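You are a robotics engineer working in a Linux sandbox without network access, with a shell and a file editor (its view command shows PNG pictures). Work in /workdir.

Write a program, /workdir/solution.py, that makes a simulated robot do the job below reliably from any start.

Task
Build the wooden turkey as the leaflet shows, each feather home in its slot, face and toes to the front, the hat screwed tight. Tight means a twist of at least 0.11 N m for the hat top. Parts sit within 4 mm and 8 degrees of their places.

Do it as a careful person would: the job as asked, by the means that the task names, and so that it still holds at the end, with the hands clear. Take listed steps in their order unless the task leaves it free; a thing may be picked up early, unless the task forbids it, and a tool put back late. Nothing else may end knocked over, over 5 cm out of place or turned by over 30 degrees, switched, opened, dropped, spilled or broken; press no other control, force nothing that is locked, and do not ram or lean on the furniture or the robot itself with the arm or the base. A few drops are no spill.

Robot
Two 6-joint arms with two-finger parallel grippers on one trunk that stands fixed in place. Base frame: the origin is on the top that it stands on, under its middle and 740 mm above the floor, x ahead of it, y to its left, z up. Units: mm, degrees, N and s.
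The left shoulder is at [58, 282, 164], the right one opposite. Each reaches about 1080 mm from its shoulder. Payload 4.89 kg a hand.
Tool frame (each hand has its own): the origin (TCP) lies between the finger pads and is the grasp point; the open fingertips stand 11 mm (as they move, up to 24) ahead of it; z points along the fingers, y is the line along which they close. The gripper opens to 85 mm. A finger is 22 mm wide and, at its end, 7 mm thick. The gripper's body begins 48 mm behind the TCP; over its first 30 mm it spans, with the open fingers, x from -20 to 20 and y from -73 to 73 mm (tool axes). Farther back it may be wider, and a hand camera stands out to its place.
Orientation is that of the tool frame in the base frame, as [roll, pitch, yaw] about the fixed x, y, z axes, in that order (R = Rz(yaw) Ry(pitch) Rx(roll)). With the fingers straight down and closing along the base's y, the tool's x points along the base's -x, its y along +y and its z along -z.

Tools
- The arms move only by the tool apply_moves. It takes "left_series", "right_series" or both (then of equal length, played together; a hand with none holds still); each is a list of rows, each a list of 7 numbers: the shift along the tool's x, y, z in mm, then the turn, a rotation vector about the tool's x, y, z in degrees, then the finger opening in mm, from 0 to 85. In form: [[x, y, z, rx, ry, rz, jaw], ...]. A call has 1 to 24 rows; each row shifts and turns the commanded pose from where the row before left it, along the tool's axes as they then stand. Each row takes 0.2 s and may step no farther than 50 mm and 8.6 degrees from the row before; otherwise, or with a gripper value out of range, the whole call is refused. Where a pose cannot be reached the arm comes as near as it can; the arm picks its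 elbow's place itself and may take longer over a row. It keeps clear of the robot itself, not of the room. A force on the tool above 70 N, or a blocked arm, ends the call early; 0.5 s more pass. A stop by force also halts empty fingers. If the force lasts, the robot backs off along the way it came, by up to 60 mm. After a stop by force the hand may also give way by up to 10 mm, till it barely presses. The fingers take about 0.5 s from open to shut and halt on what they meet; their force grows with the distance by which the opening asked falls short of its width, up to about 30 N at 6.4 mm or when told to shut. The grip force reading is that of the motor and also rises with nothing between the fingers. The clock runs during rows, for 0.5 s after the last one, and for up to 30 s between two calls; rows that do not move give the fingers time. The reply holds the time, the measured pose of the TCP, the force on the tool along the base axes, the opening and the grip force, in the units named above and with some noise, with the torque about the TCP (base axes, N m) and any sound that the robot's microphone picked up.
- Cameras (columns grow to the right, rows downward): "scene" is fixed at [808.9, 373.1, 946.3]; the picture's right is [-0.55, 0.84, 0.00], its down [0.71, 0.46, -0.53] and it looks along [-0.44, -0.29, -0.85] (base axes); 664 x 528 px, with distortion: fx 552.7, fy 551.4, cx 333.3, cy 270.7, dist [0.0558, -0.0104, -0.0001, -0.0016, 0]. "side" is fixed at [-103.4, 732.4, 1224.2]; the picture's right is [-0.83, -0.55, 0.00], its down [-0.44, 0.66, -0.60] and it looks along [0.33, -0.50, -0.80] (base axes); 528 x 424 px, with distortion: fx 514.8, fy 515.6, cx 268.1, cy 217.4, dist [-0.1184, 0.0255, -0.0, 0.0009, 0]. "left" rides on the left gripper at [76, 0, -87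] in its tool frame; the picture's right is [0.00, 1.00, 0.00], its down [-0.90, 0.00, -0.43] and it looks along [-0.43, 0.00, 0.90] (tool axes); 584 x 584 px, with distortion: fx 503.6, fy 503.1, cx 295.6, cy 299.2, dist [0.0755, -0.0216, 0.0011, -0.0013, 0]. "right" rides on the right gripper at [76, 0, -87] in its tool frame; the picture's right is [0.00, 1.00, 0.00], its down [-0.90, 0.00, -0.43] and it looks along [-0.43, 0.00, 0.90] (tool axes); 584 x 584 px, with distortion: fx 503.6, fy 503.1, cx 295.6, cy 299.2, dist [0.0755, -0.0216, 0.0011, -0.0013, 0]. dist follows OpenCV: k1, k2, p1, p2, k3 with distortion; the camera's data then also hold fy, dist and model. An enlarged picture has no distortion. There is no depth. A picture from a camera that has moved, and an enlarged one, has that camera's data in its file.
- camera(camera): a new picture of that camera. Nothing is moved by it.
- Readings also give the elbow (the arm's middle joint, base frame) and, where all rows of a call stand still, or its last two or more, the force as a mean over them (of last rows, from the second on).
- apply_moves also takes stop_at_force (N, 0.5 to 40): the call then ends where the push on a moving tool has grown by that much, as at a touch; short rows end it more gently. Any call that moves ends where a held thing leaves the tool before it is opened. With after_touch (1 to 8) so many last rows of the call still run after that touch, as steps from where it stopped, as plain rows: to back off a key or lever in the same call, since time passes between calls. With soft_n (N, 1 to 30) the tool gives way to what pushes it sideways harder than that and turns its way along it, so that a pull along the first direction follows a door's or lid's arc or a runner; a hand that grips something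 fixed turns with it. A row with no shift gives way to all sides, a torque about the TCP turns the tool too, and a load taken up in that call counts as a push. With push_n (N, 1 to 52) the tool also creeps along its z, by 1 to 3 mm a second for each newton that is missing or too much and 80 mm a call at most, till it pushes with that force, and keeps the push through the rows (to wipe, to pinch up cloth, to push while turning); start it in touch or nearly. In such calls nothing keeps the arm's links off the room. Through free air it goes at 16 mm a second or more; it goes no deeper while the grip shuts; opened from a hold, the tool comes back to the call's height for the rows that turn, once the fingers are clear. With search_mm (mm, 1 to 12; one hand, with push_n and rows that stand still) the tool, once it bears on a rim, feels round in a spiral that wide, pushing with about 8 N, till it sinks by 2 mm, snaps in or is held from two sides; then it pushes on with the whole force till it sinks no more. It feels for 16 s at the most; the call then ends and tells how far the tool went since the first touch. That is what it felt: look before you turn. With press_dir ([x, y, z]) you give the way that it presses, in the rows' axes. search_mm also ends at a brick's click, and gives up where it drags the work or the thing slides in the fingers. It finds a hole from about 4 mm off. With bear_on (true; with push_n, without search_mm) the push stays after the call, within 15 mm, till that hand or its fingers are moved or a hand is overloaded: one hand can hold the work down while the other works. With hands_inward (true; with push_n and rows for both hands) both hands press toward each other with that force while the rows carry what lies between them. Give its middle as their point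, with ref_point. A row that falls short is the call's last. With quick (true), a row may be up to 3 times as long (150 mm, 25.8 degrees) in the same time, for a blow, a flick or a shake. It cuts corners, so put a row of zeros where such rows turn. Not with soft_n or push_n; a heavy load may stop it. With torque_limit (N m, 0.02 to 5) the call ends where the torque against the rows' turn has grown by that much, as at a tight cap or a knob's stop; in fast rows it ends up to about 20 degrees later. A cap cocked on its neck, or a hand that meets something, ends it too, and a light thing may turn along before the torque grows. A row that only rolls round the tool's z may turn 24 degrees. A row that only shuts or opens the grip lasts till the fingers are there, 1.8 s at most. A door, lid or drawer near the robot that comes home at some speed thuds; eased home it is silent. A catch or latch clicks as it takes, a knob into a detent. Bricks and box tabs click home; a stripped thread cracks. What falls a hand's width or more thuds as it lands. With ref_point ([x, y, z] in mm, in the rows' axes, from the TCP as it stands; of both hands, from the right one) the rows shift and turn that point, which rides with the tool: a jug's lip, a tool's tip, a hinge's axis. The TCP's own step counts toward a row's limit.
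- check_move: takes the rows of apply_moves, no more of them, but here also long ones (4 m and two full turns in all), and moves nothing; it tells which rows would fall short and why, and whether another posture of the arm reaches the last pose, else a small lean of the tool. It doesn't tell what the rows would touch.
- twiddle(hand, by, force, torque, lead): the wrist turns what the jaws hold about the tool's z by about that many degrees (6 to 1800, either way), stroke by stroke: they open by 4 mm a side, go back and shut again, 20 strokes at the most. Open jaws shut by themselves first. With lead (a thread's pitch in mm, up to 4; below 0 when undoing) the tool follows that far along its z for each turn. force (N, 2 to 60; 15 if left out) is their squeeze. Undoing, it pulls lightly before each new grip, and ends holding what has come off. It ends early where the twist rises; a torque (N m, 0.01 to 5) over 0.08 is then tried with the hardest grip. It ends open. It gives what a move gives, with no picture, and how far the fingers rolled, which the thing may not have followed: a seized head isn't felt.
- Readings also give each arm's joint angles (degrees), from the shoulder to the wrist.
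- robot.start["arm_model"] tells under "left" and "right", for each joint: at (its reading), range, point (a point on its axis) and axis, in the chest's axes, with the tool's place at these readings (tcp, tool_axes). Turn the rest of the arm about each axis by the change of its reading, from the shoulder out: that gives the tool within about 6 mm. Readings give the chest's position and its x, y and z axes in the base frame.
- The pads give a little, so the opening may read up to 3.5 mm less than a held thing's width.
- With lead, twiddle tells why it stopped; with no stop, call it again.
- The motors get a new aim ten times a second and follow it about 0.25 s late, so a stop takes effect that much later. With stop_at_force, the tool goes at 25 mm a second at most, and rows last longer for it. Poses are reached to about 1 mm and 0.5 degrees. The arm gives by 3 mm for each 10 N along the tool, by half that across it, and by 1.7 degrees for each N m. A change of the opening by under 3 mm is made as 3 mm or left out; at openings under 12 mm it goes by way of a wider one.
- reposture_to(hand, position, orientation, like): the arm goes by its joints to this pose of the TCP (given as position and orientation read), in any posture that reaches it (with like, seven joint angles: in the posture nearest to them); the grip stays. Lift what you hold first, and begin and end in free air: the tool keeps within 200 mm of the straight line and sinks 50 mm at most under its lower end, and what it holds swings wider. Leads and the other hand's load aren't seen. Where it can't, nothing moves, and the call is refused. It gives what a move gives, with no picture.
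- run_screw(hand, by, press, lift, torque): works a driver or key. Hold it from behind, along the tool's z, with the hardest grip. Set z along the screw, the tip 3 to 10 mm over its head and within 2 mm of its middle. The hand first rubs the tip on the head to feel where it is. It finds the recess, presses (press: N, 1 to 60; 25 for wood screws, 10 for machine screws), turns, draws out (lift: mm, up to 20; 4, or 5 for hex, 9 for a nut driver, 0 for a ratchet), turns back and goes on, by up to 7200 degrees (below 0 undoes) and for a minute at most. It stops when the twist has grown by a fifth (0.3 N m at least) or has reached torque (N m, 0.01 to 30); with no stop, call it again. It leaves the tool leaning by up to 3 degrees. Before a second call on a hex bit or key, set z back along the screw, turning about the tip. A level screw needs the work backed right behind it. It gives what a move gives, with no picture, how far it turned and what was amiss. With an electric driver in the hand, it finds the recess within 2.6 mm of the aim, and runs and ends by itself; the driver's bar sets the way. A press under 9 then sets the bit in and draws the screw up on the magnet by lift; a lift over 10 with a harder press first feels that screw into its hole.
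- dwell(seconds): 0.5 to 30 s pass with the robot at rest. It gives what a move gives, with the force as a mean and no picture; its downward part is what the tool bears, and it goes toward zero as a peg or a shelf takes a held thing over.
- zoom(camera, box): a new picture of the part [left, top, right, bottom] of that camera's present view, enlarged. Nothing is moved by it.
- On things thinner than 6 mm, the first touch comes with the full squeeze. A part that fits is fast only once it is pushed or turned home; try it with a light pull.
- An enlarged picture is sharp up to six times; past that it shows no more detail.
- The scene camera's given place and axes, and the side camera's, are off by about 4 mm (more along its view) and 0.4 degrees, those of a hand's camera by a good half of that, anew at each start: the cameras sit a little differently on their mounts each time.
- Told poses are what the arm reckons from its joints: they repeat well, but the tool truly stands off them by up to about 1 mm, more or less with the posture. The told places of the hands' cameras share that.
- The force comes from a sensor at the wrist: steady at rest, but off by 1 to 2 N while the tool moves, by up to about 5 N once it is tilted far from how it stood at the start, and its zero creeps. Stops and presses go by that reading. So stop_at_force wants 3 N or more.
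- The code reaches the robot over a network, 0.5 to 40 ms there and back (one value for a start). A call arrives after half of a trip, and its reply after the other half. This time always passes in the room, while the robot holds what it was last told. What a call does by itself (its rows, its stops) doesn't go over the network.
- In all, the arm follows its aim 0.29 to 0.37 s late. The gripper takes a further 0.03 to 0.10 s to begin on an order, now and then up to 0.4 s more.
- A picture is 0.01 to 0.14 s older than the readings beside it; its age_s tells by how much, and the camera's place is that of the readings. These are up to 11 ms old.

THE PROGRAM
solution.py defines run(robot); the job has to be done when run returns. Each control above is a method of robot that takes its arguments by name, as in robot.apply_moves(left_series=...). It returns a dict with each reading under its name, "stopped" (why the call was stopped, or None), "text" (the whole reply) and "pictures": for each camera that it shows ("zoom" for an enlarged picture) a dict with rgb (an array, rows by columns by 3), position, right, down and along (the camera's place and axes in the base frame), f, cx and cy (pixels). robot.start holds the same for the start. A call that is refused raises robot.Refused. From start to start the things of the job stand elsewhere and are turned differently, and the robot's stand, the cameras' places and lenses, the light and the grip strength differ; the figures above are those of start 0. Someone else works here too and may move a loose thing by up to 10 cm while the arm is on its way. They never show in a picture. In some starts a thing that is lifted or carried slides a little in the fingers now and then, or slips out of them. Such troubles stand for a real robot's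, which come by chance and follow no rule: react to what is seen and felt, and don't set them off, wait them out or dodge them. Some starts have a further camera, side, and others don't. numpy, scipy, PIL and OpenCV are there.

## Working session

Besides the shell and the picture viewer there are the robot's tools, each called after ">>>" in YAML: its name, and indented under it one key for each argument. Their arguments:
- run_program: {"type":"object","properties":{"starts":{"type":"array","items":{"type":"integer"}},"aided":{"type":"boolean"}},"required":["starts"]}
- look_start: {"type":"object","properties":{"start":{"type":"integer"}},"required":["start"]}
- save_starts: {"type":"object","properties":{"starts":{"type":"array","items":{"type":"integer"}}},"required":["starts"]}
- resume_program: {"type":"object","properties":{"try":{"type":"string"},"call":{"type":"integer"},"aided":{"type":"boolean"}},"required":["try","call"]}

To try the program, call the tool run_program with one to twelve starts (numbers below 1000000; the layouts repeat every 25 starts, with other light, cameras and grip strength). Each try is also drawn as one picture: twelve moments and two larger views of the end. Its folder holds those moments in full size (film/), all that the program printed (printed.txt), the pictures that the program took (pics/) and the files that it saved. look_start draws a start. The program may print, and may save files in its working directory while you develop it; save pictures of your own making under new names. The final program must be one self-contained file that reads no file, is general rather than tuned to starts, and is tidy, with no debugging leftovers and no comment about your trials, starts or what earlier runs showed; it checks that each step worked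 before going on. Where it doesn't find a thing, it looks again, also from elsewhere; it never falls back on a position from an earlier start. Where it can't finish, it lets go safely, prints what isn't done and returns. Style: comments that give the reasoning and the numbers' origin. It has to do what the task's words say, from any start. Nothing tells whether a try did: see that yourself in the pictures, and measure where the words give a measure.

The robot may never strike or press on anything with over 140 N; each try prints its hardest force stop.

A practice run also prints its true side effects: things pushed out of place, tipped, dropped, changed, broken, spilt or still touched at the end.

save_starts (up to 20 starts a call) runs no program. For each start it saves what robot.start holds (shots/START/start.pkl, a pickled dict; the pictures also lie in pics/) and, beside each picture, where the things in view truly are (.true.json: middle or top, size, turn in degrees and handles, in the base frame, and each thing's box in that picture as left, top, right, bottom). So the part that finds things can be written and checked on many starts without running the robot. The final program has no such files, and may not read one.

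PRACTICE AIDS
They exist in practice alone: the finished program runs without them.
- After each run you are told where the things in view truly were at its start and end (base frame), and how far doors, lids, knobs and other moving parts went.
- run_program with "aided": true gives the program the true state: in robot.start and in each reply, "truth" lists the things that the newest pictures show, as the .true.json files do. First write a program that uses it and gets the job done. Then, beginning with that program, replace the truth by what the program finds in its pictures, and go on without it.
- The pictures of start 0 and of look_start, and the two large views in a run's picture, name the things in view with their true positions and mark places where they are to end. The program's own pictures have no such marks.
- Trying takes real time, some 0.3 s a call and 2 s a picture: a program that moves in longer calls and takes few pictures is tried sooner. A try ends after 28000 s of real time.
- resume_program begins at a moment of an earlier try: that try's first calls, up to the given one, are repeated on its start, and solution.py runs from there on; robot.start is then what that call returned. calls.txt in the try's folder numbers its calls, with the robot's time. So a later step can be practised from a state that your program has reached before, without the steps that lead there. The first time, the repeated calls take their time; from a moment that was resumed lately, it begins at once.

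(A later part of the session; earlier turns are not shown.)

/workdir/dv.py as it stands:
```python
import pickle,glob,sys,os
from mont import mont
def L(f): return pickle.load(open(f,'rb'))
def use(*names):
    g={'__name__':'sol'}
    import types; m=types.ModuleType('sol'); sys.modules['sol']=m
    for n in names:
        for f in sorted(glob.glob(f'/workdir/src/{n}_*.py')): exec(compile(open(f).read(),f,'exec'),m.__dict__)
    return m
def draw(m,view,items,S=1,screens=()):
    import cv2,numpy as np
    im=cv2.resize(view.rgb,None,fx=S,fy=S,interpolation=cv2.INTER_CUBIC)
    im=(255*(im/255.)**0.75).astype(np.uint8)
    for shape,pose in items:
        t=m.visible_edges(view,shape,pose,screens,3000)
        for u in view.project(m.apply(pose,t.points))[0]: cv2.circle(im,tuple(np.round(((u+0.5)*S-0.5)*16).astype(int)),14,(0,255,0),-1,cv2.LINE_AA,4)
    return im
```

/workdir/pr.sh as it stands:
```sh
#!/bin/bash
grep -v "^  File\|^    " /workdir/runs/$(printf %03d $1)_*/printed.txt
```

>>> run_program:
  starts: [0]

```text
start 0: the program ran to its end; ended at 496 s after 195 calls; force stops 0; side effects: none; picture: runs/017_start0/film.png
truly, at the start (base frame, mm): turkey stand middle [245.0, 82.0, 81.0], turned -91.0 degrees; red feather middle [308.0, 331.0, 75.0], turned -107.0 degrees; orange feather middle [356.0, 492.0, 75.0], turned -107.0 degrees; yellow feather middle [393.0, 393.0, 75.0], turned -107.0 degrees; green feather middle [324.0, 385.0, 75.0], turned -107.0 degrees; yellow feather middle [377.0, 340.0, 75.0], turned -107.0 degrees; orange feather middle [340.0, 439.0, 75.0], turned -107.0 degrees; red feather middle [410.0, 447.0, 75.0], turned -107.0 degrees; purple feather middle [377.0, -163.0, 51.0], turned -62.0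 degrees; cream feather middle [309.0, -172.0, 51.0], turned -62.0 degrees; blue feather middle [354.0, -121.0, 51.0], turned -62.0 degrees; blue feather middle [286.0, -130.0, 51.0], turned -62.0 degrees; cream feather middle [399.0, -206.0, 51.0], turned -62.0 degrees; purple feather middle [331.0, -214.0, 51.0], turned -62.0 degrees; orange feet middle [152.0, 276.0, 5.0], turned -6.0 degrees; turkey body middle [36.0, -280.0, 28.0], turned -138.0 degrees
truly, at the end (base frame, mm): turkey stand middle [231.0, 77.0, 81.0], turned -88.0 degrees; red feather middle [308.0, 331.0, 75.0], turned -107.0 degrees; orange feather middle [356.0, 492.0, 75.0], turned -107.0 degrees; yellow feather middle [393.0, 393.0, 75.0], turned -107.0 degrees; green feather middle [324.0, 385.0, 75.0], turned -107.0 degrees; yellow feather middle [377.0, 340.0, 75.0], turned -107.0 degrees; orange feather middle [340.0, 439.0, 75.0], turned -107.0 degrees; red feather middle [410.0, 447.0, 75.0], turned -107.0 degrees; purple feather middle [377.0, -163.0, 51.0], turned -62.0 degrees; cream feather middle [309.0, -172.0, 51.0], turned -62.0 degrees; blue feather middle [354.0, -121.0, 51.0], turned -62.0 degrees; blue feather middle [286.0, -130.0, 51.0], turned -62.0 degrees; cream feather middle [399.0, -206.0, 51.0], turned -62.0 degrees; purple feather middle [331.0, -214.0, 51.0], turned -62.0 degrees; orange feet middle [175.0, 75.0, 25.0], turned -89.0 degrees; turkey body middle [189.0, 75.0, 58.0], turned 3.0 degrees
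> 57.9 F [-0.1  0.4 -0.7]
[153 274s]   follow stand True 0.69 n307 s0.49 [ 4.9 -9.7  3.6]
[153 274s] seated 0.66 [-0.2 -0.8 -1.4  0.2  0.7 -0.2]
[155 277s] side view 60 70
[157 279s] side view 90 80
[159 280s] side view 90 80
[159 280s] PICK hat right (382,-6,0;44) grip cost 0.0 w 32 open 52 cpu 33
[159 280s]   way left None 1.2s
[159 280s]   way left 4 0.2s
[161 289s]   way right 3 0.6s
[163 294s]   follow hat True 0.72 n110 s0.54 [-1.2  0.4  8.3]
[165 296s]   follow hat True 0.81 n117 s0.58 [0.1 0.  7.6]
[166 298s]   feel short 1.1 off [ 0.6 -0.8 -0.3 -0.   0.1  0. ] F [-0.7  0.2  0.1]
[167 299s]   jaw 0 -> 31.7 F [-0.5 -0.2  0.5]
[170 303s]   follow stand True 0.61 n301 s0.37 [ 0.2  0.6 -0.4]
[171 303s]   in hand 0.76 n155 [ 1.  -0.7 -1.2 -0.2 -0.4  0.2]
[173 304s]  search stand 0.35 (235,78,-2;-89) views 1
[173 304s]   follow stand True 0.59 n304 s0.32 [ 0.2 -0.7 -0. ]
[174 304s]   in hand 0.74 n161 [-0.3  0.3  0.   0.3  0.  -0.1]
[174 304s]   second sight moves goal by [-0.5 -0.1 -0.6  0.2  0.1  0. ]
[176 308s]   ! apply_moves stopped in row 4 (right hand): TOUCH; the com
[176 308s]   feel short 8.6 off [ 0.7  0.1 -8.6 -0.   0.1 -0. ] F [-0.3  0.3  0.9]
[176 308s] bottom at 159.6
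[178 326s]   ! twiddle fingers rolled: 180.0 | strokes: 3
[178 326s] twiddle [ 0.6 -0.  -0.3  0.2 -0.  -0.2] [ 0.1 -0.3 -0.5] [0.04, 0.0, 0.0] 47.2 [ 60.3   5.3 108.4 113.1  90.1  29.4]
[179 326s] hat 0.76 [  0.4 -44.  159.7]
[180 390s]   ! twiddle fingers rolled: 900.0 | strokes: 7
[180 390s] twiddle [ 1.4 -0.4  2.8  0.1 -0.1 -0.6] [-0.2  0.  -0.7] [-0.01, -0.02, -0.01] 47.2 [ 60.3   5.3 108.9 113.7  90.1  29. ]
[181 390s] hat 0.77 [  0.9 -44.2 157.3]
[182 454s]   ! twiddle fingers rolled: 900.0 | strokes: 7
[182 454s] twiddle [ 1.5 -0.1  5.3  0.8  0.1 -0.4] [ 0.   0.  -0.3] [-0.02, -0.01, 0.0] 47.2 [ 60.6   5.7 108.7 113.5  90.7  29.5]
[183 454s] hat 0.76 [  1.4 -44.9 154.5]
[184 480s]   ! twiddle fingers rolled: 194.0 | strokes: 4 | stopped: the twist at the wrist rose to the torque asked for
[184 480s] twiddle [  2.5   0.2   6.3   1.3   0.1 -44.6] [-0.2 -0.4 -0.3] [0.05, -0.02, 0.01] 47.2 [ 61.    5.7 108.9 113.9  91.3 -14.4]
[185 480s] hat 0.66 [  1.4 -46.2 153.6]
[186 481s]   jaw 38 -> 38.4 F [-0.2 -0.3 -0.5]
[189 482s]   follow stand True 0.67 n317 s0.48 [ 0.8 -2.8  0.7]
[189 482s] seated 0.65 [-0.4  0.2  0.7  0.2 -0.4 -1.3]
[189 482s]   way right 3 0.1s
[190 486s]   way left None 1.5s
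[190 486s]   way right 3 0.1s
[193 495s] side view 60 80
[195 496s] side view 90 80
```

```bash
cd /workdir && ./pr.sh 17 | grep -v "search\b.*views 10" | sed -n 1,95p | cut -c1-200 | grep -v "follow \(feet\|body\|wings\|collar\|head\|brim\)\|jaw" ; python3 vw.py 17 155- 157- 159- 193- 195- 195
```

```text
[26 25s] PICK feet right (153,289,-3;-6) grip cost 0.0 w 56.5 open 76 cpu 21
[32 57s]   feel short 0.6 off [-0.6 -0.2 -0.  -0.1  0.1 -0.1] F [-0.5  0.2  0.4]
[36 64s]   follow stand True 0.65 n331 s0.49 [ 1.7 -1.1  0.2]
[37 64s]   in hand 0.61 n526 [ 0.4 -0.3 -1.9 -0.5 -0.3  0.6]
[39 66s]   follow stand True 0.69 n337 s0.52 [-0.2  0.2 -0.1]
[40 66s]   in hand 0.62 n526 [-0.2  0.3  0.2  0.3  0.3  0.1]
[40 66s]   second sight moves goal by [-0.1 -0.1 -0.1  0.1 -0.2  0. ]
[42 69s]   ! apply_moves stopped in row 8 (right hand): TOUCH; the com
[42 69s]   feel short 48.5 off [ -0.3   0.6 -48.5  -0.1   0.4   0.1] F [-0.2  0.  -0.6]
[42 69s] bottom at 140.5
[43 79s]   ! apply_moves the right tool went since the first touch: [-1.2, 0.5, -0.1] | stopped in row 2 (right hand): it sank and bears again, or is held from two sides; the commanded pose is now the
[43 79s] after search [ 0.4 -1.   2.1 -0.8 -0.   1.7] [3.5 0.1 0.3]
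[47 82s]   follow stand True 0.68 n322 s0.51 [ 0.1 -0.4 -0.7]
[47 82s] seated 0.75 [ 0.3 -0.2  0.2  0.2  0.9 -0.1]
[47 82s] PICK body left (37,-281,-1;44) grip cost 0.2 w 58 open 78 cpu 23
[47 82s]   way right None 1.1s
[49 93s]   way left 4 0.1s
[54 102s]   feel short 0.7 off [-0.3  0.6 -0.1  0.2  0.   0.2] F [ 0.7  0.9 -0.1]
[58 110s]   follow stand True 0.78 n344 s0.49 [-1.2  0.6  0.3]
[59 110s]   in hand 0.77 n243 [ 0.6  0.7 -0.6  0.1 -0.3  0.3]
[61 111s]   follow stand True 0.83 n345 s0.48 [-0.4 -0.2 -0. ]
[62 111s]   in hand 0.75 n243 [ 0.3 -0.5 -0.1 -0.  -0.   0.2]
[62 111s]   second sight moves goal by [ 0.2 -0.1 -0.3  0.1 -0.1  0.2]
[64 117s]   ! apply_moves stopped in row 20 (left hand): TOUCH; the com
[64 117s]   feel short 6.1 off [-1.9  0.5 -5.8  0.1  0.  -0.1] F [-1.  -1.7  0.9]
[64 117s] bottom at 75.3
[65 124s]   ! apply_moves the left tool went since the first touch: [-0.5, 0.9, -19.1] | stopped in row 2 (left hand): it sank and bears again, or is held from two sides; the commanded pose is now the
[65 124s] after search [ 2.6  1.3 12.8  0.2 -0.8 -0.3] [-0.7 -1.5  1.1]
[69 127s]   follow stand True 0.81 n346 s0.44 [-0.4  0.1 -0.2]
[69 127s] seated 0.71 [ 0.6  0.5  1.   0.1 -0.1  0.4]
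[69 127s] PICK wings left (425,93,-3;124) grip cost 0.0 w 28 open 48 cpu 25
[74 134s]   feel short 0.5 off [ 0.1 -0.2  0.5 -0.   0.2  0.2] F [-0.3  0.   0.1]
[78 140s]   follow stand True 0.77 n338 s0.55 [ 0.  -0.6 -0. ]
[79 140s]   in hand 0.60 n339 [ 0.7 -0.2 -2.6 -0.3 -0.5 -0.2]
[81 141s]   follow stand True 0.79 n337 s0.58 [-0.2 -0.2 -0.1]
[82 141s]   in hand 0.58 n337 [-0.   0.3  0.2  0.1 -0.1  0.1]
[82 141s]   second sight moves goal by [-0.2 -0.1 -0.   0.1  0.   0.2]
[84 146s]   feel short 0.6 off [ 0.  -0.1 -0.6 -0.  -0.2 -0.2] F [-0.4  0.1  0.1]
[84 146s] bottom at 54.2
[88 149s]   follow stand True 0.78 n322 s0.56 [0.2 0.1 0.1]
[88 149s] seated 0.57 [ 0.6 -0.3 -2.3 -0.3 -0.7  0.3]
[88 149s] PICK collar right (228,280,-0;31) grip cost 0.0 w 32 open 52 cpu 26
[95 169s]   feel short 0.7 off [ 0.1 -0.6  0.3  0.2  0.2 -0.2] F [-0.4  0.   0. ]
[99 174s]   follow stand True 0.63 n291 s0.35 [ 0.4  1.  -0.2]
[100 174s]   in hand 0.55 n193 [-0.3 -0.   0.6 -0.1  1.  -1.3]
[102 176s]   follow stand True 0.62 n301 s0.35 [-0.1  0.2 -0.1]
[103 176s]   in hand 0.69 n197 [-0.3  0.1  1.   0.1 -0.9 -0.2]
[103 176s]   second sight moves goal by [-0.9  0.   1.7  0.1  0.8 -0.2]
[105 179s]   ! apply_moves stopped in row 7 (right hand): TOUCH; the com
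[105 179s]   feel short 45.1 off [  0.6  -0.6 -45.1   0.1  -0.3   0.2] F [-0.1  0.1 -0.2]
[105 179s] bottom at 142.9
[106 185s]   ! apply_moves the right tool went since the first touch: [-1.1, 0.0, -45.5] | stopped in row 2 (right hand): it sank and bears again, or is held from two sides; the commanded pose is now 
[106 185s] after search [2.2 0.2 1.5 0.3 0.3 0.3] [0.5 0.  1.1]
[110 188s]   follow stand True 0.64 n309 s0.37 [-0.1 -0.3 -0.1]
[110 188s] seated 0.69 [-2.1  0.3  2.4  0.4  0.2 -0.7]
[110 188s] PICK head left (256,-349,-2;-58) grip cost 0.2 w 42 open 62 cpu 28
[110 188s]   way right 4 0.3s
[111 194s]   way left 4 0.8s
[117 206s]   feel short 1.1 off [ 0.7 -0.   0.8  0.3 -0.  -0.2] F [-0.8  0.   0.4]
[121 212s]  search stand 0.32 (245,82,-1;-92) views 1
[121 212s]   follow stand True 0.71 n226 s0.30 [ 0.1 -1.2  0.4]
[122 212s]   in hand 0.69 n222 [ 0.1  0.8  0.8 -0.8 -0.1  2. ]
[124 215s]  search stand 0.31 (245,82,-2;-92) views 1
[124 215s]   follow stand True 0.75 n270 s0.32 [ 0.2 -0.2 -0. ]
[125 215s]   in hand 0.72 n222 [ 0.4 -0.6  0.   0.2 -0.3  1.3]
[125 215s]   second sight moves goal by [ 0.6 -0.1 -0.5  0.6 -0.3  1.2]
[127 219s]   ! apply_moves stopped in row 7 (left hand): TOUCH; the comm
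[127 219s]   feel short 34.3 off [ -8.4  -0.1 -33.2  -0.2   0.1   0.1] F [-1.1 -0.7  0. ]
[127 219s] bottom at 141.3
[128 228s]   ! apply_moves the left tool went since the first touch: [-0.4, 0.4, -10.0] | stopped in row 2 (left hand): it sank and bears again, or is held from two sides; the commanded pose is now th
[128 228s] after search [ -5.8  -0.7 -17.6  -0.9   0.   -0.2] [-0.2 -0.4  0.8]
[132 231s]  search stand 0.31 (243,82,-2;-92) views 1
[132 231s]   follow stand True 0.70 n192 s0.30 [ 0.1 -1.2 -0.4]
[132 231s] seated 0.64 [-0.   0.2  0.3 -0.3 -0.2 -0.4]
[132 231s] PICK brim left (221,537,0;24) grip cost 0.2 w 52 open 72 cpu 32
```

View /workdir/v/a.png

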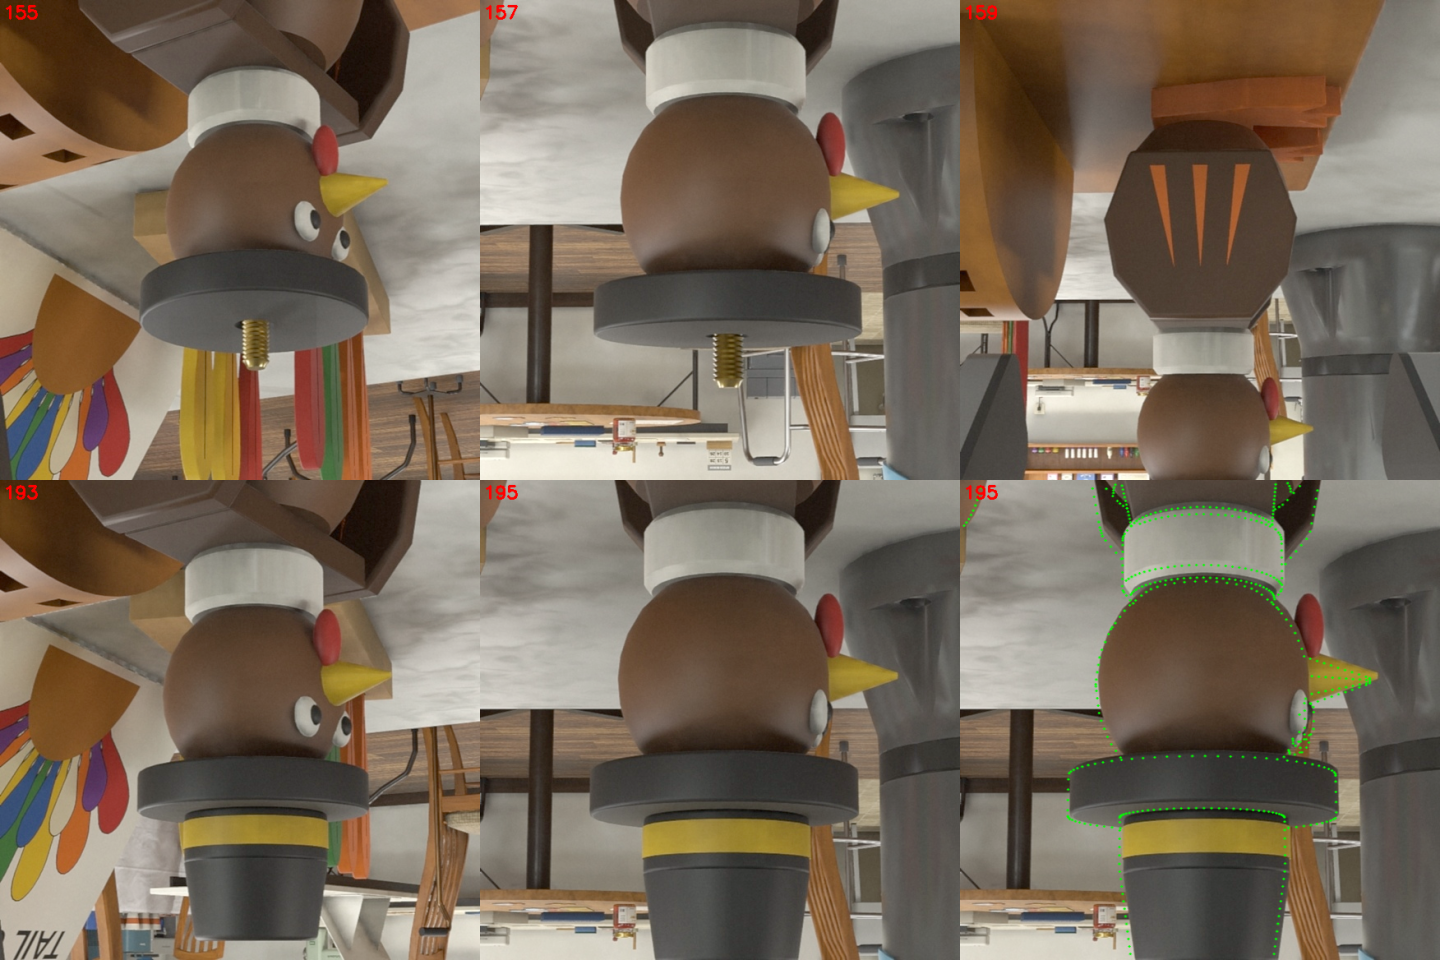

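```bash
cd /workdir && ./pr.sh 17 | sed -n '/PICK brim/,/side view/p' | cut -c1-260; grep -A3 -i "twiddle" runs/017*/calls.txt | head; python3 vw.py 17 142 143 145 146 152 153
```

```text
[132 231s] PICK brim left (221,537,0;24) grip cost 0.2 w 52 open 72 cpu 32
[132 231s]   way left 3 0.1s
[135 240s]   follow brim True 0.81 n87 s0.60 [0.6 0.3 4.4]
[137 242s]   follow brim True 0.86 n88 s0.63 [-0.2 -0.2  0.6]
[138 243s]   feel short 0.8 off [ 0.2 -0.4  0.7  0.1  0.2  0. ] F [-0.4 -0.1  0.2]
[139 245s]   jaw 0 -> 52.0 F [0.3 0.7 3.3]
[140 247s]   way left 3 0.1s
[142 251s]   follow stand True 0.69 n305 s0.47 [-1.2  0.2 -0.2]
[143 251s]   in hand 0.61 n146 [ 0.5  0.1 -0.4 -0.   1.4  0.7]
[145 253s]   follow stand True 0.68 n310 s0.46 [ 0.1  0.3 -0.1]
[146 253s]   in hand 0.60 n147 [-0.3 -0.   0.   0.3  0.4  0.7]
[146 253s]   second sight moves goal by [-0.2  0.3 -0.2  0.2 -0.4  0.9]
[148 255s]   ! apply_moves stopped in row 3 (left hand): TOUCH; the comm
[148 255s]   feel short 18.3 off [  4.4  -0.1 -17.7  -0.2   0.1  -0.3] F [-2.   1.3 -1.6]
[148 255s] bottom at 161.3
[149 271s]   ! apply_moves the left tool went since the first touch: [-9.0, -5.1, -1.3]
[149 271s] after search [12.1  4.8  2.1  0.5  0.1 -0.4] [-1.3  1.6  6.9]
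[150 273s]   jaw 58 -> 57.9 F [-0.1  0.4 -0.7]
[153 274s]   follow stand True 0.69 n307 s0.49 [ 4.9 -9.7  3.6]
[153 274s] seated 0.66 [-0.2 -0.8 -1.4  0.2  0.7 -0.2]
[155 277s] side view 60 70
178 325.9 s twiddle
179 325.9 s zoom
180 390.5 s twiddle
181 390.5 s zoom
182 453.6 s twiddle
183 453.7 s zoom
184 479.6 s twiddle
185 479.6 s zoom
186 480.6 s apply_moves
187 482.1 s apply_moves
```

```bash
cd /workdir && cat > solution.py <<'E'
import numpy as np
def run(robot):
    def mv(rz,jaw,n=1,**k):
        r=robot.apply_moves(right_series=[[0,0,0,0,0,rz,jaw]]+[[0,0,0,0,0,0,jaw]]*n,**k)
        ex=[l for l in r['text'].split('\n') if l.strip() and not l.startswith(('left_','right_','chest','time','head','truth')) and 'joints allow' not in l]
        print(rz,jaw,round(r['right_orientation'][2],1),r['right_torque'],r['right_contact_force'],r['right_grip_width'],r['right_gripper_force'],ex)
        return r
    mv(0,47,3); mv(0,0,3)
    for k in range(26):
        r=mv(2 if k<14 else 5,0,3)
        if 'crack' in r['text']: break
    mv(0,47,3)
E
```

```text
(no output)
```

>>> resume_program:
  try: "017_start0"
  call: 185

```text
start 0: the program ran to its end; ended at 521 s after 29 calls; force stops 0; side effects: none; picture: runs/018_start0/film.png
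truly, at the start (base frame, mm): turkey stand middle [245.0, 82.0, 81.0], turned -91.0 degrees; red feather middle [308.0, 331.0, 75.0], turned -107.0 degrees; orange feather middle [356.0, 492.0, 75.0], turned -107.0 degrees; yellow feather middle [393.0, 393.0, 75.0], turned -107.0 degrees; green feather middle [324.0, 385.0, 75.0], turned -107.0 degrees; yellow feather middle [377.0, 340.0, 75.0], turned -107.0 degrees; orange feather middle [340.0, 439.0, 75.0], turned -107.0 degrees; red feather middle [410.0, 447.0, 75.0], turned -107.0 degrees; purple feather middle [377.0, -163.0, 51.0], turned -62.0 degrees; cream feather middle [309.0, -172.0, 51.0], turned -62.0 degrees; blue feather middle [354.0, -121.0, 51.0], turned -62.0 degrees; blue feather middle [286.0, -130.0, 51.0], turned -62.0 degrees; cream feather middle [399.0, -206.0, 51.0], turned -62.0 degrees; purple feather middle [331.0, -214.0, 51.0], turned -62.0 degrees; orange feet middle [152.0, 276.0, 5.0], turned -6.0 degrees; turkey body middle [36.0, -280.0, 28.0], turned -138.0 degrees
truly, at the end (base frame, mm): turkey stand middle [231.0, 77.0, 81.0], turned -88.0 degrees; red feather middle [308.0, 331.0, 75.0], turned -107.0 degrees; orange feather middle [356.0, 492.0, 75.0], turned -107.0 degrees; yellow feather middle [393.0, 393.0, 75.0], turned -107.0 degrees; green feather middle [324.0, 385.0, 75.0], turned -107.0 degrees; yellow feather middle [377.0, 340.0, 75.0], turned -107.0 degrees; orange feather middle [340.0, 439.0, 75.0], turned -107.0 degrees; red feather middle [410.0, 447.0, 75.0], turned -107.0 degrees; purple feather middle [377.0, -163.0, 51.0], turned -62.0 degrees; cream feather middle [309.0, -172.0, 51.0], turned -62.0 degrees; blue feather middle [354.0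, -121.0, 51.0], turned -62.0 degrees; blue feather middle [286.0, -130.0, 51.0], turned -62.0 degrees; cream feather middle [399.0, -206.0, 51.0], turned -62.0 degrees; purple feather middle [331.0, -214.0, 51.0], turned -62.0 degrees; orange feet middle [175.0, 75.0, 25.0], turned -89.0 degrees; turkey body middle [188.0, 75.0, 58.0], turned 3.0 degrees
0 47 -104.7 [0.05, 0.0, 0.01] [0.0, -0.4, -0.3] 47.2 0.2 []
0 0 -104.7 [0.02, 0.08, 0.02] [0.2, -0.3, -0.2] 31.7 30.0 []
2 0 -106.3 [0.03, 0.07, 0.2] [0.3, -0.5, 0.1] 31.7 29.7 []
2 0 -108.1 [0.03, 0.07, 0.23] [0.4, -0.2, 0.1] 31.7 29.4 []
2 0 -110.3 [-0.04, -0.08, 0.29] [0.1, -0.3, 0.1] 31.7 29.7 []
2 0 -111.9 [0.03, 0.03, 0.29] [-0.4, 0.2, -0.1] 31.7 29.4 []
2 0 -114.2 [0.12, 0.05, 0.2] [0.1, -0.5, -0.3] 31.7 30.3 []
2 0 -116.1 [-0.06, -0.14, 0.24] [-1.0, -0.5, -0.3] 31.7 29.7 []
2 0 -117.9 [-0.02, -0.01, 0.27] [0.8, -1.1, 0.4] 31.7 29.5 []
2 0 -120.0 [-0.16, -0.08, 0.31] [0.3, -0.2, 0.3] 31.7 29.6 []
2 0 -122.2 [-0.1, -0.09, 0.28] [0.5, -0.4, 0.7] 31.7 29.4 []
2 0 -123.9 [0.04, 0.16, 0.21] [0.6, -0.3, 1.0] 31.7 30.4 []
2 0 -126.0 [0.13, 0.07, 0.33] [-0.4, 0.1, -0.3] 31.7 30.0 []
2 0 -128.1 [-0.03, -0.01, 0.33] [0.4, -0.5, 0.7] 31.7 29.8 []
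2 0 -130.2 [-0.06, 0.02, 0.32] [0.6, -0.7, 1.0] 31.7 29.1 []
2 0 -132.0 [-0.13, -0.12, 0.29] [0.5, 0.9, 0.0] 31.7 30.0 []
5 0 -137.3 [-0.12, -0.09, 0.26] [0.1, -0.1, -0.1] 32.0 29.8 []
5 0 -142.2 [-0.06, -0.08, 0.19] [0.2, -0.9, 0.6] 32.0 30.2 []
5 0 -147.5 [0.06, -0.09, 0.15] [2.1, 1.9, -0.2] 32.0 30.4 []
5 0 -152.5 [-0.12, 0.02, 0.02] [-0.1, 0.2, 0.6] 31.7 29.8 []
5 0 -156.9 [0.01, 0.14, 0.25] [0.2, -1.1, 1.3] 31.7 29.6 []
5 0 -162.1 [-0.07, 0.05, 0.33] [0.6, 0.0, -0.3] 31.7 29.5 []
5 0 -167.0 [0.03, -0.02, 0.26] [0.9, -0.3, 0.2] 32.0 29.7 []
5 0 -172.1 [0.05, -0.05, 0.18] [-0.3, -0.7, 0.9] 32.0 30.4 []
5 0 -177.1 [-0.05, -0.06, 0.15] [-0.4, -0.3, 0.3] 32.0 30.0 []
5 0 177.5 [-0.03, 0.02, 0.1] [1.0, -0.6, 0.3] 31.7 29.5 []
5 0 172.8 [-0.01, 0.02, 0.13] [0.5, -0.2, -0.2] 31.7 29.8 []
5 0 168.1 [0.1, -0.08, 0.34] [-0.7, 0.2, -0.1] 31.7 30.0 []
0 47 167.6 [0.02, -0.05, 0.01] [-0.5, -0.2, -0.1] 47.7 0.1 []
```

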